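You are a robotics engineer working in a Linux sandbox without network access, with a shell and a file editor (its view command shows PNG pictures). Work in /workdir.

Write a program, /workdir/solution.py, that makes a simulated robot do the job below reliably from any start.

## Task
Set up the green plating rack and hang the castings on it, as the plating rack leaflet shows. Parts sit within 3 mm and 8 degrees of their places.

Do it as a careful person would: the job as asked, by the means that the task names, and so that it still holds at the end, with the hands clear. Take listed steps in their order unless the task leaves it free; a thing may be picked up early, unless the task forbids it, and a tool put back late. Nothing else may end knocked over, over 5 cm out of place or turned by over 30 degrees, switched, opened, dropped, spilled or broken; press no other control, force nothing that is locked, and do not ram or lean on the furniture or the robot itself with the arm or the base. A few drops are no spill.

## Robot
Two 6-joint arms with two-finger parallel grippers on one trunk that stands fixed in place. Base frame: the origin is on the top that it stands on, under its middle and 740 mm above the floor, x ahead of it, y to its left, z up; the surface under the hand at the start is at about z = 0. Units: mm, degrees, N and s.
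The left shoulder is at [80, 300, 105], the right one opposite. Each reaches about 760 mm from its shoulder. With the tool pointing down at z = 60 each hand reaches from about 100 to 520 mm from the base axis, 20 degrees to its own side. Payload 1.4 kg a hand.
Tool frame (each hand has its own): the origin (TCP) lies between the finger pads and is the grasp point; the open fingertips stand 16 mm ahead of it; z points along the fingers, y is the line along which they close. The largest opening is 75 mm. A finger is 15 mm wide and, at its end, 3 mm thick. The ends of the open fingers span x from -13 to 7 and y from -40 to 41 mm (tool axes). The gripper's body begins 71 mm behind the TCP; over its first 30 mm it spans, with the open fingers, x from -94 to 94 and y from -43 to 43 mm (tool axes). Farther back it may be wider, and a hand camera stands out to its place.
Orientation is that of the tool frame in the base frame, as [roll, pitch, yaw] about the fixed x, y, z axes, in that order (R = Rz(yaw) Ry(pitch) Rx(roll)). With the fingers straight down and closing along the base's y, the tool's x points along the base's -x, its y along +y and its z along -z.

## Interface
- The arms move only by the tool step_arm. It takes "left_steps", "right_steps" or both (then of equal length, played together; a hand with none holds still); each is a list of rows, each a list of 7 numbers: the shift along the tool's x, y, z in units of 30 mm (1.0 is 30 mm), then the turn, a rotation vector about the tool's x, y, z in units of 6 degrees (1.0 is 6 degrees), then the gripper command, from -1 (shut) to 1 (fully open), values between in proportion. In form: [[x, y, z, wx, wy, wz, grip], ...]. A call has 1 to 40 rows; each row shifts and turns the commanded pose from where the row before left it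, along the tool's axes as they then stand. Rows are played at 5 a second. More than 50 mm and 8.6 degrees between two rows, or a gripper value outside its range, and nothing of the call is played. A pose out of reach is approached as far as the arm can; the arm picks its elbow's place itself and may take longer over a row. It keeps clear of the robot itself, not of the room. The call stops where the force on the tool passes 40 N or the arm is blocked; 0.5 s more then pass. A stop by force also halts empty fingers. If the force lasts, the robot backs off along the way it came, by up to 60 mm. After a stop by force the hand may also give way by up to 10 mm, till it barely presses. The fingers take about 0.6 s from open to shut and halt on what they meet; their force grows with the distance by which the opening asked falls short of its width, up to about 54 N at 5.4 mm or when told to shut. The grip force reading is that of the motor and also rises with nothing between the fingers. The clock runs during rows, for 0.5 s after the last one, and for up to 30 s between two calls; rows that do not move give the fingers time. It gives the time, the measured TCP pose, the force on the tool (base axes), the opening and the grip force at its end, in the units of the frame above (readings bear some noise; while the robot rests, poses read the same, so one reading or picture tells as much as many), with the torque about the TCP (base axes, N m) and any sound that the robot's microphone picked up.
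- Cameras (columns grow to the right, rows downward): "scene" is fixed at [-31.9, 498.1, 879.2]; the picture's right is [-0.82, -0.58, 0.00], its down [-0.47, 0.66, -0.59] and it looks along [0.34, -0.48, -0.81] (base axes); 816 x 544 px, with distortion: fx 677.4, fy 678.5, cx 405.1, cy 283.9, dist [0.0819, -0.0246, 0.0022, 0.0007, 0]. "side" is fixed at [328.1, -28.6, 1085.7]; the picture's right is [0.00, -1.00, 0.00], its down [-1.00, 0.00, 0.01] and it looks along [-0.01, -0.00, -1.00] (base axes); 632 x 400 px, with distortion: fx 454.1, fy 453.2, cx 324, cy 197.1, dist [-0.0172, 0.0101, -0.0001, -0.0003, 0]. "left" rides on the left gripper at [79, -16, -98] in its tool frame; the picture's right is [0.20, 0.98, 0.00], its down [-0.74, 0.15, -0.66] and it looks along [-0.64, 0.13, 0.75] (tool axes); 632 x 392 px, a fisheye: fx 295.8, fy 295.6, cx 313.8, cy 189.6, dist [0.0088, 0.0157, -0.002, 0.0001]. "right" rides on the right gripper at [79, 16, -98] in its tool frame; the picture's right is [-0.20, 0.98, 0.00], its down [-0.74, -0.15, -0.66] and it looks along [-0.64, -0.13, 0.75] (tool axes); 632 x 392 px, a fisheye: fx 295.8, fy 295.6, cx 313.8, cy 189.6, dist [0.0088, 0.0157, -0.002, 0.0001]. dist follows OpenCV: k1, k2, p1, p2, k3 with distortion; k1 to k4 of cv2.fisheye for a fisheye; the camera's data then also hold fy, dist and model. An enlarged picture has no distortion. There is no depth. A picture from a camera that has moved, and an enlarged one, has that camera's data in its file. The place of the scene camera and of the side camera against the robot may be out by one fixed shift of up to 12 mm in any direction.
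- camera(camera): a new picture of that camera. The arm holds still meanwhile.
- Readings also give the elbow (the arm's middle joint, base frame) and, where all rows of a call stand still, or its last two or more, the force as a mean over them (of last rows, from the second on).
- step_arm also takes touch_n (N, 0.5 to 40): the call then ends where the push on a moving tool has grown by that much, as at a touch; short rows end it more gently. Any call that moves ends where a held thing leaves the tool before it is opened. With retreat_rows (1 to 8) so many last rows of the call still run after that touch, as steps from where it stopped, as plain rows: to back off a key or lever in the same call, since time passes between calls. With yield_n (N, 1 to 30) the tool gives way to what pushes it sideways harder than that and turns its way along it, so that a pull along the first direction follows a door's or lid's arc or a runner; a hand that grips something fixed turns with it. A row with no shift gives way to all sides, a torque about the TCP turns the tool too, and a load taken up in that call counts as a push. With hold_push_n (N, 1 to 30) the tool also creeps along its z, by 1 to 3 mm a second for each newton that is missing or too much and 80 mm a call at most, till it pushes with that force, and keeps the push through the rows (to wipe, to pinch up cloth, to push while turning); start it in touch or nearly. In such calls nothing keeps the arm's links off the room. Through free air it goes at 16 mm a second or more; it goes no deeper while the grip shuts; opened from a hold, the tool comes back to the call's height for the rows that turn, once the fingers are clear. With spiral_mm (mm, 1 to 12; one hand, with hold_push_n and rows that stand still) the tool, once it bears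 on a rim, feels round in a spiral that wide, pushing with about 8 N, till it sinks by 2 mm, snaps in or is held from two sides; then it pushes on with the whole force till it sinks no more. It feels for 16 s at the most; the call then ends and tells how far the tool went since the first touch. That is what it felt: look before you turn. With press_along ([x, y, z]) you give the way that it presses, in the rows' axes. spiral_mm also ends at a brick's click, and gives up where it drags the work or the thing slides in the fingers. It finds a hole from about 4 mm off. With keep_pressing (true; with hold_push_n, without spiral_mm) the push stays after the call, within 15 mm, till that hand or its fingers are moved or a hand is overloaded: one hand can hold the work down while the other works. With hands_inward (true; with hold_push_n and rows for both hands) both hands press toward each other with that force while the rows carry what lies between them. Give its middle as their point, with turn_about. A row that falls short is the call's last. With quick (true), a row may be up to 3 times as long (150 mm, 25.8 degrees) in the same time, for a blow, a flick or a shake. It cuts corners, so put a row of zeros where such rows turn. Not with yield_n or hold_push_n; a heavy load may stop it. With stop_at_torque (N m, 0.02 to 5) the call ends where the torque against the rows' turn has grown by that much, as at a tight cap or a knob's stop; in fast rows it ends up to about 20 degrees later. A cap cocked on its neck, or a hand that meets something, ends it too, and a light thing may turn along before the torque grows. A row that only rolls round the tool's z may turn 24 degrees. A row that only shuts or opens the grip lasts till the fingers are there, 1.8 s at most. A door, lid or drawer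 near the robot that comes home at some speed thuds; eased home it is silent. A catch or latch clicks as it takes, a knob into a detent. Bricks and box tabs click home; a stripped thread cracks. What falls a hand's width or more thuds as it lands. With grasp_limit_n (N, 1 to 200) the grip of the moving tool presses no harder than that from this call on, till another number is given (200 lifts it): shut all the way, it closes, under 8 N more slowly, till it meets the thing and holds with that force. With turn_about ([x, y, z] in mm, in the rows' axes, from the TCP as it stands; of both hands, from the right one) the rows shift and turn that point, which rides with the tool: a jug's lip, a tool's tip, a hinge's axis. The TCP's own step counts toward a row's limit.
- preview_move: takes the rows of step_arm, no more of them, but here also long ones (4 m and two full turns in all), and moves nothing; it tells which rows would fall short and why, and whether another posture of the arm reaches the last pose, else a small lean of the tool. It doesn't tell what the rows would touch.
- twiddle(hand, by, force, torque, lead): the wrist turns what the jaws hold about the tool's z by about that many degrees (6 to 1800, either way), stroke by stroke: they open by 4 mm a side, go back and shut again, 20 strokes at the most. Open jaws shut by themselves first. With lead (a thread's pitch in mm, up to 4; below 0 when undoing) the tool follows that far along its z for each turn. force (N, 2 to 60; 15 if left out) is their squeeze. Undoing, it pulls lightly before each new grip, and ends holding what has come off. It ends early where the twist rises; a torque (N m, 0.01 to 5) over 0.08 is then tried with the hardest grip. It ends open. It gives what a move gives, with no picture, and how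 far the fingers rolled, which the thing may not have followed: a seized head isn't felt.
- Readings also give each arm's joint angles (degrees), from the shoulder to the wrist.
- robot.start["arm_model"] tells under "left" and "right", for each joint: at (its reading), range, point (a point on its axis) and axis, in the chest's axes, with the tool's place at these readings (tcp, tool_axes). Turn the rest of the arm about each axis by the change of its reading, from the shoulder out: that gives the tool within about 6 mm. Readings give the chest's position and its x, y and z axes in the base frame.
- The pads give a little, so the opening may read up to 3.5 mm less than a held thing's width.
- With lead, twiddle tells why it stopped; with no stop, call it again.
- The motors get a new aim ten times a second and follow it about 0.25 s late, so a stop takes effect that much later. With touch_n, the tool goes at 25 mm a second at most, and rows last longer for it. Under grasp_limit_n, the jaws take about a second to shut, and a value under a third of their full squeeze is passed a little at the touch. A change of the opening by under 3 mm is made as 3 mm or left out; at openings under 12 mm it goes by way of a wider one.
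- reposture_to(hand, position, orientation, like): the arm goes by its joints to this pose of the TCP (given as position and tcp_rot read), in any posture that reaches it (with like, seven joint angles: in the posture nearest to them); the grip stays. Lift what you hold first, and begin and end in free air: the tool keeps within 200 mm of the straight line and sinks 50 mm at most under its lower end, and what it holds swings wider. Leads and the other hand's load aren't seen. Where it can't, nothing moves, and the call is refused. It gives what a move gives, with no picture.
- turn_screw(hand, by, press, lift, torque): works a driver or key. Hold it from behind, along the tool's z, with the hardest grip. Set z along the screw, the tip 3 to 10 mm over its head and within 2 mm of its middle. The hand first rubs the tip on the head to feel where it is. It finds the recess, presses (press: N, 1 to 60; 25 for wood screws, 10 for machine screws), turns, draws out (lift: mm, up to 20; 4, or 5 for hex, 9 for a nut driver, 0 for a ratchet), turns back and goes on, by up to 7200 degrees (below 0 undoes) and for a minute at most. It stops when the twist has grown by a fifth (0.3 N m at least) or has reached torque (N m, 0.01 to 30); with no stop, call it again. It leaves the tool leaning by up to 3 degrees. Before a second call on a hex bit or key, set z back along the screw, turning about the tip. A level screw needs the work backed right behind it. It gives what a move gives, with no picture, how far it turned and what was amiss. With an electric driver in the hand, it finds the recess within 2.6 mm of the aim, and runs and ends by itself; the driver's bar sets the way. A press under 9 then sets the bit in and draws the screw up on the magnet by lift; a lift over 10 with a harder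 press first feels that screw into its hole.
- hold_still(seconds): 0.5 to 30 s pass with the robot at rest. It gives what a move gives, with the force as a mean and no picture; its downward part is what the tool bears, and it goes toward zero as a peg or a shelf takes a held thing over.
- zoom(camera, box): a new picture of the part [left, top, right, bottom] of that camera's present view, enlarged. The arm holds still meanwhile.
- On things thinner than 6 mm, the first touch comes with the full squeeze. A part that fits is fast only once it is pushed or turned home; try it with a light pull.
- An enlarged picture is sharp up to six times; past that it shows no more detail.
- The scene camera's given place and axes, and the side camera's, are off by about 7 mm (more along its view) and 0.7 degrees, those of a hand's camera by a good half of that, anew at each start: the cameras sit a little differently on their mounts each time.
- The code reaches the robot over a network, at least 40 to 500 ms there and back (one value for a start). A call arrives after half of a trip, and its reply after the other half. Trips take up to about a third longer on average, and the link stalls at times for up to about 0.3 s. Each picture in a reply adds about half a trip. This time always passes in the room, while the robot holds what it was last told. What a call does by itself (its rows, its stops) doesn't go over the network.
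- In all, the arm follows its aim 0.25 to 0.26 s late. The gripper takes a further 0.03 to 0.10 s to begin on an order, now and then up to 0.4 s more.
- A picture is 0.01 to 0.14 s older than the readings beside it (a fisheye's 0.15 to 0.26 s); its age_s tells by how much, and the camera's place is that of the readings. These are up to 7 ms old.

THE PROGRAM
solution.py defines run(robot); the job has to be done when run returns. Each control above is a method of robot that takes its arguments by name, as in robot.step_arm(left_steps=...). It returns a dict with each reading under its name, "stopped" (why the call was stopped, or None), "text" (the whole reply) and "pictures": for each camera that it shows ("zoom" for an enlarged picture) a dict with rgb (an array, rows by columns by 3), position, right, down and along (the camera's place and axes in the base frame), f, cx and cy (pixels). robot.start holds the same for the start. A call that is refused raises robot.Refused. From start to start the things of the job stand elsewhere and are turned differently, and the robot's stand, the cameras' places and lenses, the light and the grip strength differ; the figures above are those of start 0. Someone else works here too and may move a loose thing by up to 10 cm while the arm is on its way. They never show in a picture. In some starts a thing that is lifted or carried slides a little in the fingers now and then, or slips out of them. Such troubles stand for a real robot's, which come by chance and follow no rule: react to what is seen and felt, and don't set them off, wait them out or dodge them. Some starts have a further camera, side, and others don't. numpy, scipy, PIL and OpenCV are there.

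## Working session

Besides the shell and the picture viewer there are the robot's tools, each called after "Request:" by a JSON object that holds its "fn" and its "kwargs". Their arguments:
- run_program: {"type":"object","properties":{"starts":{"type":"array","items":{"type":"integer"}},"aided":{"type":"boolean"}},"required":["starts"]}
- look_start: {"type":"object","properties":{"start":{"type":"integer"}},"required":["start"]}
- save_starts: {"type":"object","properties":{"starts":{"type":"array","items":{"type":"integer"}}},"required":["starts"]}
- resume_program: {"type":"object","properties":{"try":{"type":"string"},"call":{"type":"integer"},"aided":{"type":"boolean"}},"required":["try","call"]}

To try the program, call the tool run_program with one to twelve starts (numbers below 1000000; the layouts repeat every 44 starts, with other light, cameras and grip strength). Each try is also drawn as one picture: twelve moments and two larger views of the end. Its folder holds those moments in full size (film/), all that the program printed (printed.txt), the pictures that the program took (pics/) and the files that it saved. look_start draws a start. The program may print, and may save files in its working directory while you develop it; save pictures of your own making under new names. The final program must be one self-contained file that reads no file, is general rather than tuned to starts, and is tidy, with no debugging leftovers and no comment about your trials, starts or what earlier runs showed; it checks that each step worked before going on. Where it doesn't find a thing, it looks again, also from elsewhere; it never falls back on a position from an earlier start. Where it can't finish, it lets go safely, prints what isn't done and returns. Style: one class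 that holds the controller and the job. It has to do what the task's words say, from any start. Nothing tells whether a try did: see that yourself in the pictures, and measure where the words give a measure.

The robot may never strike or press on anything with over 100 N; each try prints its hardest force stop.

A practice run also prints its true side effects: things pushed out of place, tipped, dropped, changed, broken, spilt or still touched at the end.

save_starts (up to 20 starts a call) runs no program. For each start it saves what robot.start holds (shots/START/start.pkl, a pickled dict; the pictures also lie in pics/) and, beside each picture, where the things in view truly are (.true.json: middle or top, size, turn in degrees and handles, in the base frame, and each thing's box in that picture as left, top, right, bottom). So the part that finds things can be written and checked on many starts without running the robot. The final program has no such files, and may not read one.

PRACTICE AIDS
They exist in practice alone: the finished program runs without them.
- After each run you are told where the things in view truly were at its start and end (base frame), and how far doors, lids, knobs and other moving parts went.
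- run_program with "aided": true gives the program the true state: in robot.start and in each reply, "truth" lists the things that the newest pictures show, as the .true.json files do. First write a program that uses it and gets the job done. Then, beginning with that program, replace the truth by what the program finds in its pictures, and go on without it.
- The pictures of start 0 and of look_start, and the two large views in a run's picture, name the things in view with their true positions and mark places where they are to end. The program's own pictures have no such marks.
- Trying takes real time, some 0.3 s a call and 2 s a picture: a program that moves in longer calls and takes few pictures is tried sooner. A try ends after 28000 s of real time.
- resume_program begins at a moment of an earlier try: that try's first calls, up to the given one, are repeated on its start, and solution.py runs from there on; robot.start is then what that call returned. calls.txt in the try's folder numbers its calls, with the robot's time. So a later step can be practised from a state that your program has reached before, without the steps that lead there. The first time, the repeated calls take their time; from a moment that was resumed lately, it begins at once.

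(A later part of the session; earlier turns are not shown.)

```bash
cd /workdir && cat fake.py src/dbg.txt | cut -c1-260; cat src/over.txt | head -30
```

```text
"""fake.py start[m]... : planning-only run on a saved layout (m: co-worker moves rack/tray)"""
from v import *
import dv
OUT=[]
dv.print=lambda *a:OUT.append(' '.join(map(str,a)))
class Rb:
    class Refused(Exception): pass
class Fake(PlatingRackJob):
    def drive(s,arm,path,pace=30.,free=True): arm.q=np.clip(path[-1],LOWEST,HIGHEST);arm.opening=arm.width if arm.held else arm.grip;s.n+=1;s.carry_along()
    def settle(s,arm,t,*a): s.drive(arm,[s.solve(arm,t)])
    def set_grip(s,arm,o): arm.grip=arm.opening=o
    def get_in_step(s,*a,**k): pass
    def holds_well(s,arm): return True
    def sight_part(s,arm,t,near,d):
        if d: t.pose=frame(*s.rng.normal(0,[1.5,1.5,0]))@t.pose
        return True
    def sight_held(s,*a): s.carry_along()
    def sight_rack(s,*a): s.carry_along()
    def lift(s,arm):
        super().lift(arm)
        if arm.held.kind in RADIUS: arm.hold=frame(*s.rng.normal(0,[1.5,0,1.5]))@arm.hold
    def sight_at_rack(s,arm,t,*a): s.carry_along();return True
    def touch_down(s,arm,t): s.glide(arm,[t]);OUT.append('via '+arm.held.kind[0]);return 0
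    def survey(s): s.in_doubt=False;s.park(s.arms[0],75);s.park(s.arms[1],0)
    def review(s): [s.uncover_rack(a) for a in s.arms]
    def plan(s,seat):
        t=time.time();p=super().plan(seat)
        if p and p.cost>=TIGHT: OUT.append('T '+seat.kind[0])
        if time.time()-t>25: OUT.append('slow '+seat.kind[0])
        if not p: pickle.dump((vars(s)|{'robot':0},seat),open(f'/tmp/fk{s.tag}.pkl','wb'));raise KeyError(f'NOPLAN {[x is seat for x in s.seats].index(True)}')
        return p
    def hang_casting(s,arm,place):
        if arm.held.kind[0]=='l' and abs(place[1,3])>50:
            t=place@inv(arm.hold);P=hand_shape(36.).edges;P=np.c_[apply(t,P[:,:3]),P[:,12]]
            d=next((d for d in range(8) if min(gap_to(SHAPES['frame'],np.eye(4),P+[d,0,z,0],9) for z in (1,5,10))<.5),9)
            if d<4: OUT.append(f'{arm.name[0]}{place[1,3]:.0f} roll{np.degrees(np.arcsin(t[2,1])):.0f} d{d}')
        return super().hang_casting(arm,place)
    def recover(s):
        s.bad+=1
        if s.bad>7: pickle.dump((vars(s)|{'robot':0},None),open(f'/tmp/fk{s.tag}.pkl','wb'));raise KeyError('BAD')
        super().recover()
def state(tag):
    j=object.__new__(Fake);st,seat=pickle.load(open(f'/tmp/fk{tag}.pkl','rb'));vars(j).update(st);j.robot=Rb();return j,seat
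def make(tag):
    n=int(tag.rstrip('mnf'));r=Rb();r.start=pickle.load(open(f'shots/{n}/start.pkl','rb'));j=Fake(r);j.tag=tag;j.n=j.bad=0;j.rng=g=np.random.default_rng([n,*map(ord,tag)]);T={}
    for p in glob.glob(f'shots/{n}/**/*.true.json',recursive=True):
        J=json.load(open(p))
        for t in (J if isinstance(J,list) else J['things']): T[t['name'],tuple(t['centre'])]=t
    for t in T.values():
        k=next(k for k in('frame',*PARTS) if t['name'].endswith(k));P=frame(*t['centre'],rz=t['yaw']+90)
        if k=='frame': j.errors[-3:]=*P[:2,3],heading(P);j.things.insert(0,j.rack)
        else: j.note(k,P@frame(11*(k=='bar'),ry=90*(k=='ring' and P[2,3]<6)))
    j.carry_along();m=np.mean([t.pose[:3,3] for t in j.loose('medium hoop')],0);l=np.mean([t.pose[:3,3] for t in j.loose('large hoop')],0)
    j.note('tray',frame(*m[:2],rz=np.degrees(np.arctan2(*(l-m)[1::-1]))-90)@frame(0,3.8));H=[]
    for name in j.fixed:
        p=j.lenses[name];K=np.array([[p['f'],0,p['cx']],[0,p['fy'],p['cy']],[0,0,1]]);v=mkview(dict(p,rgb=cv2.undistort(p['rgb'],K,np.array(p['dist']))));v.name=name;v.hidden=j.robot_mask(v)
        f=fit(v,SHAPES['frame'],j.rack.pose,spread([8,8,10,.6,.6,.6],inv(j.rack.pose)@v.pose),v.hidden);v.pose=j.rack.pose@inv(f.pose)@v.pose
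        v.bare,v.taken,v.plain=table_and_clutter(v);v.known=v.hidden.copy();j.overviews.append(v)
    j.map_clutter()
    for v in j.overviews:
        for b in j.warm_blobs(v):
            if j.missing('hook') and 45<b.length<80 and b.width<45 and j.clutter_at(b.middle)<22 and b.middle[1]<330:
                f=j.identify(v,'hook',b)
                if f.score>.6: j.note('hook',frame(z=6.5-f.pose[2,3])@f.pose)
    j.map_clutter()
    def free(t,P,m):
        b=SHAPES[t.kind].balls[:,:3] if t.kind!='frame' else SHAPES['tray'].balls[:,:3]*[85/80,125/76,1];b=np.c_[apply(P,b)[:,:2],np.full((len(b),2),m)];return j.gap(b,MAST,[t],0.)>=0
    while j.missing('hook'):
        P=frame(*g.uniform([110,-330],[450,100]),rz=g.uniform(0,360))@resting('hook')[g.integers(2)]
        if free(Bag(kind='hook'),P,12): j.note('hook',P)
    t={'m':j.rack,'n':j.loose('tray')[0]}.get(tag[-1])
    for _ in range(300*bool(t)):
        a=g.uniform(0,6.3);P=frame(*g.uniform(30,80)*np.array([np.cos(a),np.sin(a)]))@t.pose@frame(rz=g.uniform(-8,8))
        if free(t,P,5):
            t.pose=P;j.errors[-3:]=*j.rack.pose[:2,3],heading(j.rack.pose);j.open_table|=ndimage.binary_dilation(j.open_table,iterations=6);break
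    for k in RADIUS if tag[-1]=='f' else ():
        t=j.loose(k)[0]
        while 1:
            P=frame(*g.uniform([170,-230],[400,100]),3.5,ry=90)
            if free(t,P,4): t.pose=P;break
    for a in j.arms: j.errors[a.part][:6]=g.normal(0,1.7,6);a.q=PARKED.copy()
    return j
if __name__=='__main__':
  for tag in sys.argv[1:]:
    t0=time.time();j=make(tag);OUT.clear();r='ok'
    try:
        for k in range(5): j.complete([s for s in j.seats if s.kind in PARTS[:k+1]])
        if not all(j.is_done(s) for s in j.seats): r='UNDONE'
    except KeyError as e: r=e
    sys.stdout.write(f"{tag} {j.errors[-3:].round().astype(int).tolist()} {r} {time.time()-t0:.0f}s "+', '.join(o.replace('the ','')+(f' x{OUT.count(o)}' if OUT.count(o)>1 else '') for o in dict.fromkeys(OUT))+'\n');sys.stdout.flush()

# ---- development logging
import pickle,time,sys,traceback,os
np.set_printoptions(suppress=True,linewidth=200,precision=2)
LOG=open('log.txt','w');T0=time.time();D=Bag(near=0,tc=0,tm={},rack=None,n=0,calls=0,t=0,fits=[],obs=[],mv=[])
_print=print
def L(*a): _print(f'[{D.calls} {D.t:.0f}s/{time.time()-T0:.0f}]',*a,file=LOG,flush=True)
def print(*a): L('PRINT',*a)
class Spy:
    def __init__(s,r): s.r=r;s.start=r.start;s.Refused=r.Refused
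    def __getattr__(s,n):
        def f(**k):
            t0=time.time();r=getattr(s.r,n)(**k);D.tm[n]=D.tm.get(n,0)+np.array([1,time.time()-t0]);D.calls+=1;D.t=r.get('t',D.t)
            for t in r.get('truth') or []:
                if 'frame' in t['name'] and D.rack and t!=D.rack: L('!! RACK MOVED',t['centre'],t['yaw'],t['tilt'])
            if r.get('truth'): D.tc=D.calls;D.truth=r['truth'];D.rack=next((t for t in D.truth if 'frame' in t['name']),D.rack)
            if n!='zoom':
                D.last=r;ex=[l for l in r['text'].split('\n') if not l.startswith(('left_','right_','t:','chest','left joints','right joints','every row','stops so far'))]
                if ex: L('  text',n,ex)
            return r
        return f
_fit,_best=fit,best_fit
def rec(view,shape,r,hidden,guess,cov):
    who=next(n for i in range(2,9) if (n:=sys._getframe(i).f_code.co_name) not in('<genexpr>','tipped','likeliest','fit','best_fit'));k=next((k for k,s in [*SHAPES.items(),('cbar',CLOSE_UPS['bar'])] if s is shape),shape.colour);n=len(D.fits)
    L(f'  fit#{n} {who} {k} v{view.id}{view.name} sc {r.score:.2f} n{r.count}',twist(inv(guess)@r.pose) if cov is not None else np.r_[r.pose[:3,3],heading(r.pose)].round(1))
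    D.fits.append(dict(v=view.id,kind=k,who=who,pose=r.pose,guess=guess,cov=cov,cam=view.pose.copy(),score=r.score,count=r.count,hidden=cv2.imencode('.png',hidden)[1]))
def fit(view,shape,guess,cov,hidden,*a,**k):
    r=_fit(view,shape,guess,cov,hidden,*a,**k)
    if 'start' not in k and sys._getframe(1).f_code.co_name!='remeasure': rec(view,shape,r,hidden,guess,cov)
    return r
def best_fit(view,shape,guesses,sig,hidden):
    r=_best(view,shape,guesses,sig,hidden);rec(view,shape,r,hidden,guesses,None);return r
def truly(seat):
    if not D.rack or seat.kind=='hook': return ''
    S=frame(*D.rack['centre'][:2],rz=D.rack['yaw']+90)@seat.pose@frame(-11*(seat.kind=='bar'))
    c=[np.r_[apply(inv(S),t['centre']),(t['yaw']-D.rack['yaw']+90)%180-90,t.get('tilt',0)] for t in D.truth if t['name'].endswith(seat.kind)]
    return 'TRUE '+str(min(c,key=lambda e:norm(e[:3])).round(1)) if c else ''
class Dbg(PlatingRackJob):
    def take_view(s,*a):
        v=super().take_view(*a);v.id=D.n;D.n+=1
        D.obs.append(dict(name=v.name,jpg=cv2.imencode('.jpg',v.rgb,[1,90,cv2.IMWRITE_JPEG_SAMPLING_FACTOR,cv2.IMWRITE_JPEG_SAMPLING_FACTOR_444])[1],f=v.f,centre=v.centre,pose=v.pose,hidden=cv2.imencode('.png',v.hidden)[1],call=D.calls));return v
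    def sight_rack(s,arm,*a):
        v=super().sight_rack(arm,*a);D.mv.append(('rack',arm.name,arm.q,arm.aim,arm.play,inv(s.rack.pose)@v.pose,arm.mount));L('  rack',s.errors[-3:],'trim',twist(arm.trim));return v
    def drive(s,arm,path,pace=30.,free=True):
        q0,a0=arm.q,arm.aim;super().drive(arm,path,pace,free);D.mv.append(('drive',arm.name,q0,a0,np.array(path),arm.aim,arm.q,pace,free))
    def settle(s,arm,target,about,tol,*a,**k):
        e=lambda:twist(inv(about)@s.tool_pose(arm)@inv(target)@about);e0=e();c=D.calls;super().settle(arm,target,about,tol,*a,**k);L('  settle',D.calls-c,e0.round(1),'->',e().round(1),'F',D.last[arm.name+'_force'])
    def plan(s,seat):
        p=super().plan(seat)
        if p: L('  ->',p.arm.name,p.thing.pose[:3,3].round(),'grasp',twist(p.grasp.pose).round(),'via',p.via is not None and (p.via[:3,3].round(),round(heading(p.via))),round(p.cost,1))
        return p
    def inspect(s,arm,seat):
        super().inspect(arm,seat);seat.kind in RADIUS or not seat.thing or L('  MISS',seat.kind,(inv(seat.pose)@seat.thing.on_rack)[:3,3].round(1),np.round(s.seat_miss(seat),1),'yaw %.0f'%((heading(seat.thing.on_rack)+90)%180-90),truly(seat))
    def set_grip(s,arm,o): super().set_grip(arm,o);L('  grip',o,arm.opening,truly(D.seat) if o and s.busy and D.near else '')
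    def bring(s,arm,p,*a,**k):
        r=super().bring(arm,p,*a,**k);D.near=1;D.lm=(s.held_miss(arm,p).round(1),truly(D.seat))
        if not r: L('  BLOCKED',*D.lm,'F',D.last[arm.name+'_force'])
        return r
    def touch_down(s,arm,t):
        r=super().touch_down(arm,t);L('  TOUCH %.1f'%r,twist(inv(t)@s.tool_pose(arm)).round(1),'F',D.last[arm.name+'_force']);return r
    def let_go(s,arm):
        if D.near: L('  before',*D.lm)
        super().let_go(arm)
    def remeasure(s,t,views):
        r=super().remeasure(t,views);t.sc=r.score
        for v in views: D.fits.append(dict(v=v.id,kind=t.kind,who='review',pose=r.pose,guess=t.pose,cov=None,cam=v.pose.copy(),score=r.score,count=r.count,hidden=cv2.imencode('.png',s.masked_for(v,t))[1]))
        return r
    def review(s):
        super().review()
        if D.tc<D.calls-2: s.set_grip(s.arms[0],s.arms[0].grip)
        for t in s.seats:
            if t.thing and (t.kind==D.seat.kind or not s.is_done(t)): L('  REVIEW',t.kind,(inv(t.pose)@t.thing.on_rack)[:3,3].round(1),'%.0f'%s.seat_miss(t)[1],'yaw %.0f s%.2f'%((heading(t.thing.on_rack)+90)%180-90,t.thing.sc),truly(t))
    def sight_at_rack(s,arm,t,*a):
        r=super().sight_at_rack(arm,t,*a)
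        if arm.held: L('  seen',r,(inv(D.seat.pose)@inv(s.rack.pose)@t.pose)[:3,3].round(1),truly(D.seat))
        return r
    def sight_part(s,arm,t,*a):
        r=super().sight_part(arm,t,*a);c=[x['centre']+[x['yaw'],x.get('tilt',0)] for x in getattr(D,'truth',[]) if x['name'].endswith(t.kind)]
        if c: L('  is',min(c,key=lambda x:norm(x[:3]-t.pose[:3,3])))
        return r
    def correct_arm(s,arm,a,b):
        t=s.tool_pose(arm);super().correct_arm(arm,a,b);L('  CORRECT',arm.name,b.round(),(b-a).round(1),(apply(s.tool_pose(arm)@inv(t),a)-a).round(1))
    def work_on(s,seat):
        D.seat=seat;D.near=0;super().work_on(seat)
    def recover(s):
        D.bad=getattr(D,'bad',0)+1
        if D.bad>MAXBAD or sum(len(a.bumps) for a in s.arms)>4: raise KeyError('enough')
        super().recover()
    def dump(s):
        st={k:v for k,v in vars(s).items() if k not in('robot','lenses')}
        for v in s.overviews: v.cache={}
        for k in range(0,len(D.obs),200): pickle.dump(D.obs[k:k+200],open(f'obs{k:04d}.pkl','wb'))
        pickle.dump(dict(fits=D.fits,mv=D.mv,st=st,truth=getattr(D,'truth',None)),open('dbg.pkl','wb'))
def traced(name):
    f=getattr(Dbg,name)
    def g(s,*a,**k):
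        L(name,*[getattr(x,'name',None) or getattr(x,'kind','') for x in a if isinstance(x,Bag)])
        try: return f(s,*a,**k)
        except Setback as e: L('!!',name,e);raise
    setattr(Dbg,name,g)
for n in('find_rack','calibrate_arm','survey','travel','pick','seat_part','set_down','recover','plan','inspect','turn_hook','take_out','shift_casting','review'):
    if hasattr(Dbg,n): traced(n)
def run(robot):
    if NOSIDE: robot.start['pictures'].pop('side',None)
    j=Dbg(Spy(robot))
    try: main(j)
    except Exception: L(traceback.format_exc());_print(traceback.format_exc()[-90:])
    finally: L('TIME',D.tm);j.dump();sys.stdout.write(' '.join(f'{s.kind[0]}{"%.1f/%.0f"%j.seat_miss(s) if s.thing else "-"}' for s in j.seats))
def over(v,items,size=420,crop=True,hidden=None,txt=''):
    hd=v.hidden if hidden is None else hidden
    U=[outline(v,s,T,hd)[1] for s,T in items];h,w=v.rgb.shape[:2];lo=np.zeros(2);n=max(h,w)
    if crop and items:
        a=np.clip(project(v,apply(items[0][1],items[0][0].hulls.reshape(-1,3))),0,[w,h]);n=min(n,np.ptp(a,axis=0).max()*1.35+16);lo=(a.min(0)+a.max(0)-n)/2
    z=size/n;g=(255*(v.rgb[...,::-1]/255.)**.7).astype(np.uint8);g[...,0][hd>0]=g[...,0][hd>0]*.7+60
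    im=cv2.warpAffine(g,np.array([[z,0,-z*lo[0]],[0,z,-z*lo[1]]]),(size,size if crop and items else int(h*z)),flags=cv2.INTER_CUBIC)
    for u in U:
        for x in u: cv2.circle(im,tuple(((x-lo)*z*8).round().astype(int)),6,(255,0,255),-1,16,3)
    cv2.putText(im,txt,(2,12),0,.42,(0,255,255));return im
def tile(ims,n):
    h=max(i.shape[0] for i in ims);w=max(i.shape[1] for i in ims);M=np.zeros((h*((len(ims)+n-1)//n),w*n,3),np.uint8)
    for k,i in enumerate(ims): M[k//n*h:k//n*h+i.shape[0],k%n*w:k%n*w+i.shape[1]]=i
    return M
```

```bash
cd /workdir && sed -n 1,135p src/p3.py
```

```text
# ---------------------------------------------------------------- the job's parts, seats and grasps

def seats():
    """The leaflet's steps in order: each part's kind, its pose in the rack's frame and the bar that it hangs on.

    A large hoop beside a pocket is let go off the middle of its prong, which leaves room for the outer finger.
    """
    def seat(kind, pose, base=None):
        outer = (kind == 'large hoop') * np.fix(pose[1, 3] / PRONGS[-1])
        return Bag(kind=kind, pose=pose, aim=pose @ frame(0, -4 * outer, 1.2 * abs(outer)), base=base, thing=None, attempts=0)

    bars = [seat('bar', frame(x, 0, top - POCKET_DEPTH + 9)) for x, top in POCKETS]
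    castings = [seat(kind, bar.pose @ frame(-13.5, y, -7 - np.sqrt((radius - WALL) ** 2 - 2.5 ** 2)), bar)
                for (kind, radius), bar in zip(RADIUS.items(), bars[::-1]) for y in np.take(PRONGS, [3, 0, 2, 1] if kind == 'large hoop' else [3, 2, 1, 0])]
    return bars + castings + [seat('hook', frame(POST_X, y, POST_TOP + 6.9)) for y in (POST_Y, -POST_Y)]


def resting(kind):
    """The ways in which a part lies on a level top, the usual one first."""
    if kind in RADIUS:
        return [frame(z=RADIUS[kind]), frame(z=3.5, ry=90)]
    if kind == 'hook':
        return [frame(z=6.5, rx=96), frame(z=6.5, rx=-96)]
    return [frame(z=9), frame(z=3, ry=90), frame(z=9.3, ry=-150)]


def grasp(at, tilt, pad_x, pad_z, width, cost, askew=np.eye(4)):
    """A tool pose in a part's frame: down on to `at`, tilted toward its x, with that spot of the pads on it.

    Fingers that come `askew` turn the part square with them as they close; `righting` is that turn in the tool's frame.
    """
    tool = frame(ry=180 - tilt) @ frame(-pad_x, 0, -pad_z)
    return Bag(pose=at @ askew @ tool, width=width, cost=cost, righting=inv(tool) @ askew @ tool)


def righted(way):
    return Bag(pose=way.pose @ inv(way.righting), width=way.width)


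def grasps(kind):
    if kind in RADIUS:
        deep = {'ring': (.5, 11), 'medium hoop': (1, 12), 'large hoop': (0, 11.8)}[kind]
        ways = [(tilt, *deep) for tilt in (45, 39, 32, 54, 20, 5, -15)]
        ways += [(62, -2.3, 13.7), (70, -1.5, 14.2), (80, -.5, 14), (90, 1, 13.7)]
        return [grasp(np.eye(4), *way, 2 * RADIUS[kind], abs(way[0] - 43) / 10) for way in ways]
    if kind == 'bar':
        ways = [(60, 14), (60, 24), (60, 2), (55, -12), (45, 14), (45, 25), (45, 34), (30, 34), (35, 40), (25, 45), (15, 49)]
        return [grasp(frame(0, end * along, max(1.5, tilt / 2 - 20), rz=-90 * end), tilt, 1, 12, 6,
                      abs(tilt - 14) / 15 + (60 - along) / 15) for along, tilt in ways for end in (1, -1)]
    return [grasp(frame(rx=90 * face) @ frame(rz=90 * face * end), tilt, 1 + 1.5 * end, 13, 11.8, abs(tilt + 20) / 15)
            for tilt in (-20, -10, 0, 15) for face in (1, -1) for end in (1, -1)]


def shifting_grasps(kind):
    """Further grasps, which serve only to move a part out of a narrow place."""
    if kind in RADIUS:
        return ([grasp(frame(z=RADIUS[kind] - 2, rz=90), tilt, 1, 12.5, 7, 2) for tilt in (0, 30, -25)]
                + [grasp(frame(z=RADIUS[kind] - 4, rz=90), 0, 0, 11.5, 7, 16 + abs(lean) / 5, frame(rz=turn) @ frame(rx=lean))
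                   for turn in (0, -30, 30) for lean in (0, -18, 18) if turn or lean]
                + [grasp(np.eye(4), -32, .5, 11, 2 * RADIUS[kind], 3)])
    if kind == 'bar':
        ways = [(0, 0), (0, -20), (30, 0), (30, -20), (55, -10), (95, -10), (-85, 25), (-105, 14), (-105, 40)]
        return [grasp(frame(0, -end * along, 1.5, rz=-90 * end), tilt, 1, 12, 6, 1 + abs(along) / 20)
                for along, tilt in ways for end in (1, -1)]
    spots = [(frame(), 11.8, 0)] + [(spot, 5.6, lean) for lean in (0, -25, 25) for spot in (
        frame(z=-18), frame(z=20), frame(3.8, 0, 35.2, ry=45), frame(13, 0, 39, ry=90), frame(26, 0, 22))]
    return [grasp(spot @ frame(rz=lean) @ frame(rx=90 * face) @ frame(rz=90 * end), tilt, 1 + tilt / 15, 14, width,
                  1 + abs(tilt) / 30 + 3 * (width < 6) + abs(lean) / 12)
            for spot, width, lean in spots for tilt in (0, -30, 35) for face in (1, -1) for end in (1, -1)]


def likenesses(kind):
    """The turns that leave a part as it is."""
    if kind not in RADIUS:
        return np.eye(4)[None]
    return np.array([frame(rz=flip) @ frame(rx=roll) for flip in (0, 180) for roll in range(0, 360, 9)])


PARTS = ['bar', *RADIUS, 'hook']
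GRASPS = {kind: grasps(kind) for kind in PARTS}
TURNING_GRASPS = [grasp(frame(z=2, rz=way), tilt, 1.5, 12, 11.8, abs(tilt - 45) / 15)
                  for tilt in (45, 35, 60) for way in (0, 90, -90, 180)]
SHIFTING_GRASPS = {kind: GRASPS[kind] + shifting_grasps(kind) for kind in PARTS}
LIKENESSES = {kind: likenesses(kind) for kind in PARTS}
TRAY_SLOTS = [(kind, frame(x, y, 5 + RADIUS[kind])) for kind, y in (('medium hoop', -3.8), ('large hoop', 52.2))
              for x in (-60, -20, 20, 60)]

SPARE_OPENING = {False: 14., True: 10.}  # on the table and at the rack
BACK_OFF = 28.
ATTEMPTS = 12
TIGHT = 20.  # the cost of a reach that leaves no margin
THREADING = {'ring': 9.5, 'medium hoop': 11., 'large hoop': 11.}  # how high a casting is held to pass the prong's lip
SEAT_PLAY = {'bar': [2., 1., .5], 'hook': [3., 3., 6.], **dict.fromkeys(RADIUS, [1., 1., 6.])}  # likely turns
PARKED = np.array([0., -25, 110, 80, 0, 0])
MAST = np.array([[np.interp(z, [90, 570, 760], [0, -168, -120]), 0, z, 48 if z < 60 else 32] for z in range(0, 760, 30)])
FEET = np.array([[60, side * y, z, 50] for side in (1, -1) for y, z in ((235, 30), (365, 30), (300, 60), (300, 130))])
# An arm's errors: joint offsets, sag and play, then the tool's pose and the foot's place.
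ARM_SIGMAS = np.r_[[2.] * 6, [.15] * 6, [.12] * 6, [1.5] * 3, [.4] * 3, [3.] * 3]
ARM_GUESS = np.r_[[0.] * 12, [-.14, -.04, -.04, -.12, -.14, -.18], [0.] * 9]
# A joint's lag: its friction, the friction's growth with load, its sag under the arm's weight and under a bar's;
# then the drift of the command.
LAG_GUESS = np.r_[.38, .17, .45, .54, .63, .58, 0, .12, .07, .28, .33, 0, 0, -.026, -.028, -.04, -.06, 0,
                  0, .03, .047, .35, .48, .45, 0, 0, 0]
LAG_SIGMAS = np.r_[[.13] * 6, 0, .02, .03, .08, .1, 0, [.03] * 6, 0, .012, .015, .1, .1, .1, [.3] * 3]
WEIGHT = {'bar': 1., 'hook': .17, **dict.fromkeys(RADIUS, .05)}
LEAST_STEP = np.array([.12, .35, .25, .15, .15, .15])  # friction lets no joint move by less
REACH = np.array([7., 7, 6, 4, 4, 2.5])  # mm for a degree of each joint
HOME_GROUND = CORNERS[::2, :2] * [400, 385] + [140, 0]  # what the arms cover at the start
MAP_LOW, MAP_HIGH, MAP_CELL = np.array([-40, -800]), np.array([800, 800]), 4
MAP_CELLS = np.mgrid[MAP_LOW[0]:MAP_HIGH[0]:MAP_CELL, MAP_LOW[1]:MAP_HIGH[1]:MAP_CELL, 0:1][..., 0].transpose(1, 2, 0)


def map_cells(points):
    return tuple(np.clip((points[:, :2] - MAP_LOW) / MAP_CELL + .5, 0, np.subtract(MAP_CELLS.shape[:2], 1)).astype(int).T)


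def cheapest(options):
    return min(options, key=lambda option: option.cost, default=None)


class Setback(Exception):
    """A step did not work out; the job looks again and goes on."""


class PlatingRackJob:
    def __init__(self, robot):
        self.robot = robot
        self.lenses = dict(robot.start['pictures'])
        self.fixed = {name: self.given_pose(lens) for name, lens in self.lenses.items() if name in ('scene', 'side')}
        size = len(ARM_GUESS)
        self.arms = [self.new_arm('left', 1, slice(0, size)), self.new_arm('right', -1, slice(size, 2 * size))]
        self.read(robot.start)
        self.errors = np.r_[ARM_GUESS, ARM_GUESS, 0, 0, 0]  # those of both arms, then the rack's x, y and heading
        self.errors_cov = np.diag(np.square(np.r_[ARM_SIGMAS, ARM_SIGMAS, 15, 15, 2]))
```

```bash
cd /workdir && sed -n 135,448p src/p3.py
```

```text
        self.errors_cov = np.diag(np.square(np.r_[ARM_SIGMAS, ARM_SIGMAS, 15, 15, 2]))
        self.seats = seats()
        self.rack = Bag(kind='frame', pose=np.eye(4), seat=None)
        self.things = []
        self.tries = []
        self.empty_places = []
        self.set_aside = []
        self.busy = None
        self.in_doubt = True
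        self.searched_all = False
        self.overviews = []
        self.backdrops = {}
        self.clutter_depth = np.full((MAP_HIGH - MAP_LOW) // MAP_CELL, -200., np.float32)
        self.clutter_tall = np.zeros(self.clutter_depth.shape, bool)
        self.open_table = np.zeros(self.clutter_depth.shape, bool)
        self.walls = ConvexHull(HOME_GROUND).equations
        self.arm_room = 30.

    @staticmethod
    def given_pose(lens):
        pose = frame(*lens['position'])
        pose[:3, :3] = Rotation.from_matrix(np.array([lens['right'], lens['down'], lens['along']]).T).as_matrix()
        return pose

    def new_arm(self, name, side, part):
        start = self.robot.start
        tool = frame(*start[name + '_position'])
        tool[:3, :3] = Rotation.from_euler('xyz', start[name + '_tcp_rot'], degrees=True).as_matrix()
        q = angles_for(side, tool)
        return Bag(name=name, side=side, part=part, q=q, aim=q.copy(), play=np.zeros(6), grip=75., opening=75.,
                   mount=inv(tool) @ self.given_pose(self.lenses[name]), mount_cov=spread([2.2, 2.2, 4.5, .2, .2, .3]),
                   trim=np.eye(4), lag=LAG_GUESS, lag_cov=np.diag(np.square(LAG_SIGMAS)), told=None,
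                   held=None, hold=None, first_hold=None, width=0., in_step=False, way_out=[], body_room=12., bumps=[])

    # ------------------------------------------------------------ moving an arm

    def read(self, reply):
        for arm in self.arms:
            arm.told = [float(angle) for angle in reply[arm.name + '_joint angles']]
            q = (np.delete(arm.told, 2) - [0, 0, 0, 0, 90, 0]) * [-arm.side, 1, 1, 1, -arm.side, -arm.side]
            frames = chain(arm.side, q)
            rows = jacobian(frames, frames[-1, :3, 3])[:3]
            q += rows.T @ np.linalg.solve(rows @ rows.T + np.eye(3), reply[arm.name + '_position'] - frames[-1, :3, 3])
            arm.play = np.clip(arm.play + np.where(abs(q - arm.q) > .08, q - arm.q, 0) / .18, -1, 1)
            arm.q, arm.opening = q, reply[arm.name + '_gripper_width']

    def tool_pose(self, arm, q=None, errors=None):
        """Where the tool truly is, now or at the joint readings q."""
        q, play = (arm.q, arm.play) if q is None else (q, 0)
        own = (self.errors if errors is None else errors)[arm.part]
        true = q + own[:6] + own[6:12] * gravity(chain(arm.side, q)) + own[12:18] * play
        return frame(*own[24:]) @ chain(arm.side, true)[-1] @ frame(*own[18:24]) @ arm.trim

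    def solve(self, arm, pose):
        """The joint readings at which the tool truly has this pose."""
        q = ideal = angles_for(arm.side, pose)
        for _ in range(3):
            if leeway(q) > -10:
                q = q + ideal - angles_for(arm.side, self.tool_pose(arm, q))
        return q

    @staticmethod
    def lag_terms(arm, q, way):
        """What each joint's lag depends on, and the covariance of what that leaves open."""
        frames = chain(arm.side, q)
        load, drift = gravity(frames), np.linalg.pinv(jacobian(frames, frames[-1, :3, 3]))[:, :3]
        burden = WEIGHT[arm.held.kind] * jacobian(frames, (frames[-1] @ arm.hold)[:3, 3])[2] if arm.held else np.zeros(6)
        return (np.hstack([np.diag(way), np.diag(way * abs(load)), np.diag(load), np.diag(burden), drift]),
                .5 ** 2 * drift @ drift.T + np.diag(np.square([.04, .08, .08, .14, .13, .14])))

    def lag(self, arm, q, way):
        """How far each joint comes to rest behind its command."""
        return self.lag_terms(arm, q, way)[0] @ arm.lag

    def learn_lag(self, arm, way):
        arm.lag_cov[-3:, -3:] += .15 ** 2 * np.eye(3)
        terms, noise = self.lag_terms(arm, arm.q, way)
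        moved = way != 0
        terms, surprise = terms[moved], (arm.aim - arm.q - terms @ arm.lag)[moved]
        weight = inv(terms @ arm.lag_cov @ terms.T + noise[moved][:, moved])
        gain = arm.lag_cov @ terms.T @ weight
        arm.lag = arm.lag + gain @ surprise / max(1, np.sqrt(surprise @ weight @ surprise / 15))
        arm.lag_cov -= gain @ terms @ arm.lag_cov

    def play_rows(self, arm, aims, **options):
        poses = [chain(arm.side, q)[-1] for q in [arm.aim] + aims]
        rows = [[*map(float, twist(inv(a) @ b) / [30, 30, 30, 6, 6, 6]), arm.grip / 37.5 - 1]
                for a, b in zip(poses, poses[1:])]
        for first in range(0, len(rows), 40):
            reply = self.robot.step_arm(**{arm.name + '_steps': rows[first:first + 40]}, **options)
            self.read(reply)
            arm.aim = aims[first:first + 40][-1]
            halted = reply['stopped'] or 'short' in reply['text']
            if halted and 'left the tool' not in reply['text'] or 'leant' in reply['text']:
                arm.bumps.append(arm.q)
            if halted:
                arm.in_step, self.busy = False, None
                if 'other arm' in reply['text']:
                    self.arm_room = min(self.arm_room + 8, 54)
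                if "robot's body" in reply['text']:
                    arm.body_room = min(arm.body_room + 6, 30)
                raise Setback(f"the {arm.name} arm stopped: {reply['stopped'] or 'a row fell short'}")

    def drive(self, arm, path, pace=30., free=True):
        """Moves smoothly through these joint readings, by up to `pace` mm a row, aiming ahead by the joints' lag."""
        self.get_in_step(arm)
        aims, lengths, q, play, slack = [arm.aim], [0.], arm.q, arm.play, self.errors[arm.part][12:18]
        for target in path:
            change = target - q - slack * play
            way = np.sign(change) * (abs(change) > .6 * LEAST_STEP)
            before, q, play = q, np.where(way, target - slack * way, q), np.where(way, way, play)
            taut = before + self.lag(arm, before, .7 * way)
            aims.append(np.where(way * (aims[-1] - taut) > 0, aims[-1], taut))
            aim, least = q + self.lag(arm, q, way), aims[-1] + np.clip(q - before, -.4, .4) * .7
            aims.append(np.clip(np.where(way * (least - aim) > 0, least, aim), LOWEST, HIGHEST))
        for a, b in zip(aims, aims[1:]):
            poses = [chain(arm.side, q)[-1] for q in np.linspace(a, b, 7)]
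            steps = np.array([twist(inv(c) @ d) for c, d in zip(poses, poses[1:])]) * [1, 1, 1, 5, 5, 5]
            lengths.append(lengths[-1] + 6 * norm(steps.reshape(-1, 3), axis=1).max() + 1e-6)
        times = np.linspace(0, 1, 4 + int(1.5 * lengths[-1] / pace))[1:]
        along = lengths[-1] * np.r_[times ** 2 * (3 - 2 * times), 1]
        self.play_rows(arm, list(np.array([np.interp(along, lengths, column) for column in np.transpose(aims)]).T))
        self.learn_lag(arm, free * way * (way * (arm.q - before) > .25))

    def glide(self, arm, poses, pace=8., free=True):
        """Moves the tool through these poses in straight lines."""
        here, path = self.tool_pose(arm), []
        for pose in poses:
            change = twist(inv(here) @ pose)
            shares = np.linspace(0, 1, 2 + int(max(norm(change[:3]) / 30, norm(change[3:]) / 6)))[1:]
            path += [self.solve(arm, here @ frame(*share * change)) for share in shares]
            here = pose
        if leeway(np.array(path)).min() < -1:
            raise Setback(f'out of reach of the {arm.name} arm')
        self.drive(arm, path, pace, free)

    def settle(self, arm, target, about, tolerance, free=True):
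        """Nudges the fewest joints until the tool is at `target`, within a tolerance that holds in the frame `about`."""
        rider, tolerance, misses = inv(target) @ about, np.array(tolerance, float), [np.inf] * 3
        for _ in range(6 if free else 3):
            here = self.tool_pose(arm) @ rider
            miss = twist(inv(here) @ about) / tolerance
            misses.append(norm(miss))
            if abs(miss).max() < 1 or misses[-1] > .9 * misses[-4 if free else -3]:
                return
            rows = np.kron(np.eye(2), here[:3, :3].T) @ jacobian(chain(arm.side, arm.q), here[:3, 3]) / tolerance[:, None]
            choices, noise = [(miss @ miss, np.zeros(6))], self.lag_terms(arm, arm.q, np.zeros(6))[1]
            for used in list(itertools.product((False, True), repeat=6))[1:]:
                step = np.linalg.lstsq(rows * used, miss, rcond=None)[0] * used
                step = np.sign(step) * np.maximum(abs(step), LEAST_STEP)
                choices.append((np.sum((miss - rows @ step) ** 2) + .6 * np.sum(rows * used @ noise * rows * used), step))
            step = min(choices, key=lambda choice: choice[0])[1]
            if not step.any():
                return
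            self.drive(arm, [arm.q + self.errors[arm.part][12:18] * arm.play + step], 5., free)

    def set_grip(self, arm, opening):
        self.get_in_step(arm)
        arm.grip = float(np.clip(opening, 0, 75))
        self.play_rows(arm, [arm.aim] * 3)

    def get_in_step(self, arm, afresh=False):
        """Gives the arm a command that is known exactly, since rows only count from the last one and drift."""
        if arm.in_step and not afresh:
            return
        aim, doubt = np.clip(arm.q, LOWEST + .5, HIGHEST - .5), 0.
        pose = chain(arm.side, aim)[-1]
        turned = Rotation.from_matrix(pose[:3, :3]).as_euler('xyz', degrees=True)
        try:
            self.read(self.robot.reposture_to(hand=arm.name, position=pose[:3, 3].tolist(),
                                              orientation=turned.tolist(), like=arm.told))
        except self.robot.Refused:
            if arm.in_step:
                return
            doubt = 6.
        arm.aim, arm.in_step, arm.lag = aim, True, np.r_[arm.lag[:-3], 0, 0, 0]
        arm.lag_cov[-3:], arm.lag_cov[:, -3:] = 0, 0
        arm.lag_cov[-3:, -3:] = doubt ** 2 * np.eye(3)

    # ------------------------------------------------------------ keeping clear

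    def body_balls(self, arm, q, tool, opening, first_link=10):
        hand = hand_balls(arm.side, round(opening))
        return np.vstack([np.c_[apply(tool, hand[:, :3]), hand[:, 3]], link_balls(chain(arm.side, q))[first_link:]])

    def other(self, arm):
        return self.arms[arm.side > 0]

    def robot_balls(self, arms):
        """Balls that cover the mast and, with the room that the robot keeps around them, these arms as they stand."""
        balls = np.vstack([np.zeros((0, 4))] + [self.body_balls(arm, arm.q, self.tool_pose(arm), 75, 0) for arm in arms])
        balls[balls[:, 3] < 1, 3] = 20
        return np.vstack([MAST, balls[balls[:, 3] > 6] + [0, 0, 0, self.arm_room]])

    def body_gap(self, arm, q):
        """The distance from the open hand to its upper arm, to the feet of arms and mast, and to former stops."""
        frames = chain(arm.side, q)
        hand, own = self.body_balls(arm, q, frames[-1], 75, -5), np.vstack([link_balls(frames)[:10], MAST[:4], FEET])
        return min([(cdist(hand[:, :3], own[:, :3]) - hand[:, 3:] - own[:, 3]).min()]
                   + [norm((q - bump) * REACH) / 2 - 10 for bump in arm.bumps])

    def clutter_gap(self, balls, cautious):
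        """The distance to things that are not the job's.  They are taken to slope, or to be sheer if `cautious`."""
        depth, tall = self.clutter_depth[map_cells(balls)], self.clutter_tall[map_cells(balls)]
        above = np.where(tall, balls[:, 2] - 330 if cautious else (balls[:, 2] - 12 - 1.45 * depth) / 1.76, np.inf)
        return (np.maximum(-depth, np.minimum(above, balls[:, 2] - 22)) - balls[:, 3]).min()

    def gaps(self, balls, others, ignored=(), enough=10., cautious=False):
        """The distances from these balls to the table, the walls, the clutter, the balls `others` and each thing."""
        sides = (-balls[:, :2] @ self.walls[:, :2].T - self.walls[:, 2]).min(1, initial=1e3) - .6 * balls[:, 3]
        low, high = (balls[:, :3] - balls[:, 3:]).min(0), (balls[:, :3] + balls[:, 3:]).max(0)
        others = others[box_distance(others[:, :3] - (low + high) / 2, (high - low) / 2) < others[:, 3] + enough]
        gaps = [(balls[:, 2] - balls[:, 3]).min(), (sides - balls[:, 3]).min(),
                *(self.clutter_gap(balls, sheer) for sheer in range(1 + cautious)),
                (cdist(balls[:, :3], others[:, :3]) - balls[:, 3:] - others[:, 3]).min(initial=enough)]
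        for thing in self.things:
            shape = SHAPES[thing.kind]
            middle, size = apply(thing.pose, shape.middle), abs(thing.pose[:3, :3]) @ shape.half + 25
            near = (middle + size > low).all() and (middle - size < high).all() and all(thing is not x for x in ignored)
            gaps.append(gap_to(shape, thing.pose, balls, enough) if near else enough)
        return np.minimum(enough, gaps)

    def gap(self, *arguments, **options):
        return self.gaps(*arguments, **options).min()

    def gaps_at(self, arm, q, others, cautious):
        """The same for an arm and its load at the joint readings q, and its hand's distance to the robot's body."""
        tool = self.tool_pose(arm, q)
        balls = self.body_balls(arm, q, tool, max(arm.grip, arm.opening))
        if arm.held:
            load = SHAPES[arm.held.kind].balls
            balls = np.vstack([balls, np.c_[apply(tool @ arm.hold, load[:, :3]), load[:, 3]]])
        return np.r_[self.gaps(balls, others, [arm.held], 16., cautious), min(16., self.body_gap(arm, q) + 10 - arm.body_room)]

    def route(self, arm, goal, cautious):
        """Joint readings that lead to the goal clear of everything, or None."""
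        others = self.robot_balls([self.other(arm)])
        ends = [arm.q, goal]
        end_gaps = [self.gaps_at(arm, q, others, cautious) for q in ends]
        rng = np.random.default_rng(len(self.things))
        nodes = ends + [q + [0, -lift, fold, 0, 0, 0] for q in ends for lift in (7, 15, 28) for fold in (-10, 0, 18)]
        nodes += [np.r_[q[0], PARKED[1:4] + [0, -raised, 0], q[4:] * roll] for q in ends for raised in (0, 25) for roll in (0, 1)]
        nodes += [arm.q + (goal - arm.q) * share + rng.normal([0, -15, -5, 0, 0, 0], [12, 14, 18, 15, 12, 15])
                  for share in np.linspace(0, 1, 40)]
        nodes += [self.solve(arm, frame(-back, 0, up) @ self.tool_pose(arm, q) @ frame(z=-out))
                  for q in ends for back, up, out in ((0, 45, 0), (0, 100, 0), (0, 0, 50), (0, 0, 110), (70, 30, 0))]

        def has_room(q):
            needed = np.min([gaps - 2 + norm((q - end) * REACH) / 8 for gaps, end in zip(end_gaps, ends)], 0)
            needed = np.minimum(needed, 13 if cautious else np.minimum(2 + needed / 4, 9))
            return (self.gaps_at(arm, q, others, cautious) >= needed).all()

        nodes = np.array(ends + [q for q in nodes[2:] if leeway(q) > 3 and q[1] > PARKED[1] - 8 and has_room(q)])
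        lengths = cdist(nodes * REACH, nodes * REACH) + 25
        cleared = set()

        def is_clear(a, b):
            if all(map(has_room, rng.permutation(np.linspace(nodes[a], nodes[b], 2 + int(lengths[a, b] / 18))[1:-1]))):
                cleared.add((a, b))
            else:
                lengths[a, b] = lengths[b, a] = np.inf
            return (a, b) in cleared

        for _ in range(250):
            following, path = dijkstra(lengths, indices=1, return_predecessors=True)[1], [0]
            if following[0] < 0:
                break
            while path[-1] != 1:
                path.append(following[path[-1]])
            if all(leg in cleared or is_clear(*leg) for leg in zip(path, path[1:])):
                return list(nodes[path[1:]])
        return None

    def travel(self, arm, goal, grip=None, insist=True):
        """Goes to these joint readings by a clear way; if it insists, the other arm has to swing out of that."""
        if leeway(goal) < 0:
            raise Setback(f'out of reach of the {arm.name} arm')
        arm.grip = arm.grip if grip is None else float(grip)
        path = self.route(arm, goal, True) or self.route(arm, goal, False)
        if not path and insist:
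            self.park(self.other(arm), -50 * arm.side, insist=False)
            path = self.route(arm, goal, False)
        if not path:
            raise Setback(f'no clear way for the {arm.name} arm')
        self.drive(arm, path, 24. if arm.held else 36.)

    def idle_swing(self, arm):
        toward = self.rack.pose[:2, 3] - np.multiply(JOINTS[0][0][:2], [1, arm.side])
        return np.degrees(np.arctan2(toward[1], toward[0])) + 42 * arm.side

    def stand_by(self, arm, postures, others=None, insist=True):
        """Brings an arm to the first of these postures for which there is room."""
        others = self.robot_balls([self.other(arm)]) if others is None else others
        goal = max(postures, key=lambda q: self.gaps_at(arm, q, others, True).min())
        if abs(goal - arm.q).max() > 4:
            self.travel(arm, goal, insist=insist)

    def park(self, arm, swing=None, others=None, insist=True):
        """Folds an arm up, facing as near to `swing` as there is room; by default away from the rack."""
        swing = self.idle_swing(arm) if swing is None else swing
        self.stand_by(arm, [PARKED + [swing + turn, 0, -raised, 0, 0, 0] for turn in sorted(range(-60, 61, 15), key=abs)
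                            for raised in (0, 25)], others, insist)

    def room_for(self, arm, tool):
        """The balls that the other arm has to keep clear of when this one goes to that pose."""
        return np.vstack([self.robot_balls([arm]), self.body_balls(arm, self.solve(arm, tool), tool, 75) + [0, 0, 0, self.arm_room + 18]])

    def make_way(self, arm, tool):
        """Parks the other arm unless it is idle and well clear of where this one is going."""
        idle, others = self.other(arm), self.room_for(arm, tool)
        if self.busy is not arm or self.gaps_at(idle, idle.q, others, False).min() < 15:
            self.park(idle, others=others)
        self.busy = arm
```

```bash
cd /workdir && cat > a23.py <<'E'
from fake import *
D=load(sys.argv[1]);j=object.__new__(Fake);vars(j).update(D['st']);j.robot=Rb()
s=next(s for s in j.seats if not s.thing);k=s.kind
print(j.errors[-3:],[j.errors[a.part][:6].round(1) for a in j.arms])
fin=[(a,i,g,r) for a in j.arms for i,g in enumerate(GRASPS[k]) if (r:=j.best_seating(a,s,g))];print(k,'fin',' '.join(f'{a.name[0]}{i}:{r.cost:.0f}' for a,i,g,r in fin))
for y in range(-120,121,20):
    t=j.best_turn(s,y);print(y,t and (t.arm.name[0],round(t.cost)),' '.join(f'{a.name[0]}{i}:{r.cost:.0f}' for a in j.arms for i,g in enumerate(GRASPS[k]) if (r:=j.best_reach(a,k,j.rack.pose@s.aim@frame(rz=y),g,True,None))))
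im=mapim(j,2);im[cv2.resize(j.open_table.astype(np.uint8),None,fx=2,fy=2)[::-1,::-1]>0,2]+=40
for t in j.loose(k):
    fi=[(a,i,g,r) for a in j.arms for i,g in enumerate(SHIFTING_GRASPS[k]) if (r:=j.best_reach(a,k,t.pose,g,False,t))];P=list(j.free_places(t))
    print(' ',t.pose[:2,3].round(),round(heading(t.pose)),'first',' '.join(f'{a.name[0]}{i}' for a,i,g,r in fi),'places',len(P))
show([im[:,130:-130]],1)
E
python3 a23.py 30.25
```

```text
[345.35  90.73  -0.84] [array([-1.6,  0. , -0.4, -2.6, -3.2,  2.1]), array([-1. , -0.2,  0.4,  1.2, -0.7, -0.1])]
hook fin l0:28 l2:3 l4:6 l6:3 l8:6 l10:25 l13:6 r0:1 r2:5 r4:1 r6:7 r8:2 r10:28 r13:8 r15:6
-120 None l0:0 l4:0 l8:1
-100 ('r', 2) l0:1 l4:1 l8:1 r0:1 r4:1 r8:23
-80 ('l', 2) l0:1 l4:1 l8:1 r0:1 r4:1 r8:1
-60 ('l', 2) r0:0
-40 ('l', 2) r0:0 r4:0 r8:0
-20 ('l', 2) r0:1 r4:1 r8:1
0 ('r', 1) r0:1 r4:1 r8:2
20 ('r', 1) 
40 ('r', 1) l2:0 l6:0
60 ('r', 1) l2:0 l6:0 l10:1
80 ('r', 1) l2:1 l6:1 l10:1 r2:1 r6:1 r10:23
100 ('r', 3) l2:1 l6:1 l10:1 r2:1 r6:1 r10:1
120 None r2:0
  [212. 178.] -135 first  places 1407
```

```bash
cd /workdir && python3 v.py r30.25 s520 map v287 656 && ls runs/030_start25 runs/030_start25/film | head -40
```

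```text
runs/030_start25:
calls.txt
dbg.pkl
film
film.png
log.txt
obs0000.pkl
obs0200.pkl
pics
printed.txt
solution.py

runs/030_start25/film:
00_0s.png
01_54s.png
02_109s.png
03_178s.png
04_295s.png
05_464s.png
06_713s.png
07_880s.png
08_1107s.png
09_1366s.png
10_1682s.png
11_2035s.png
```

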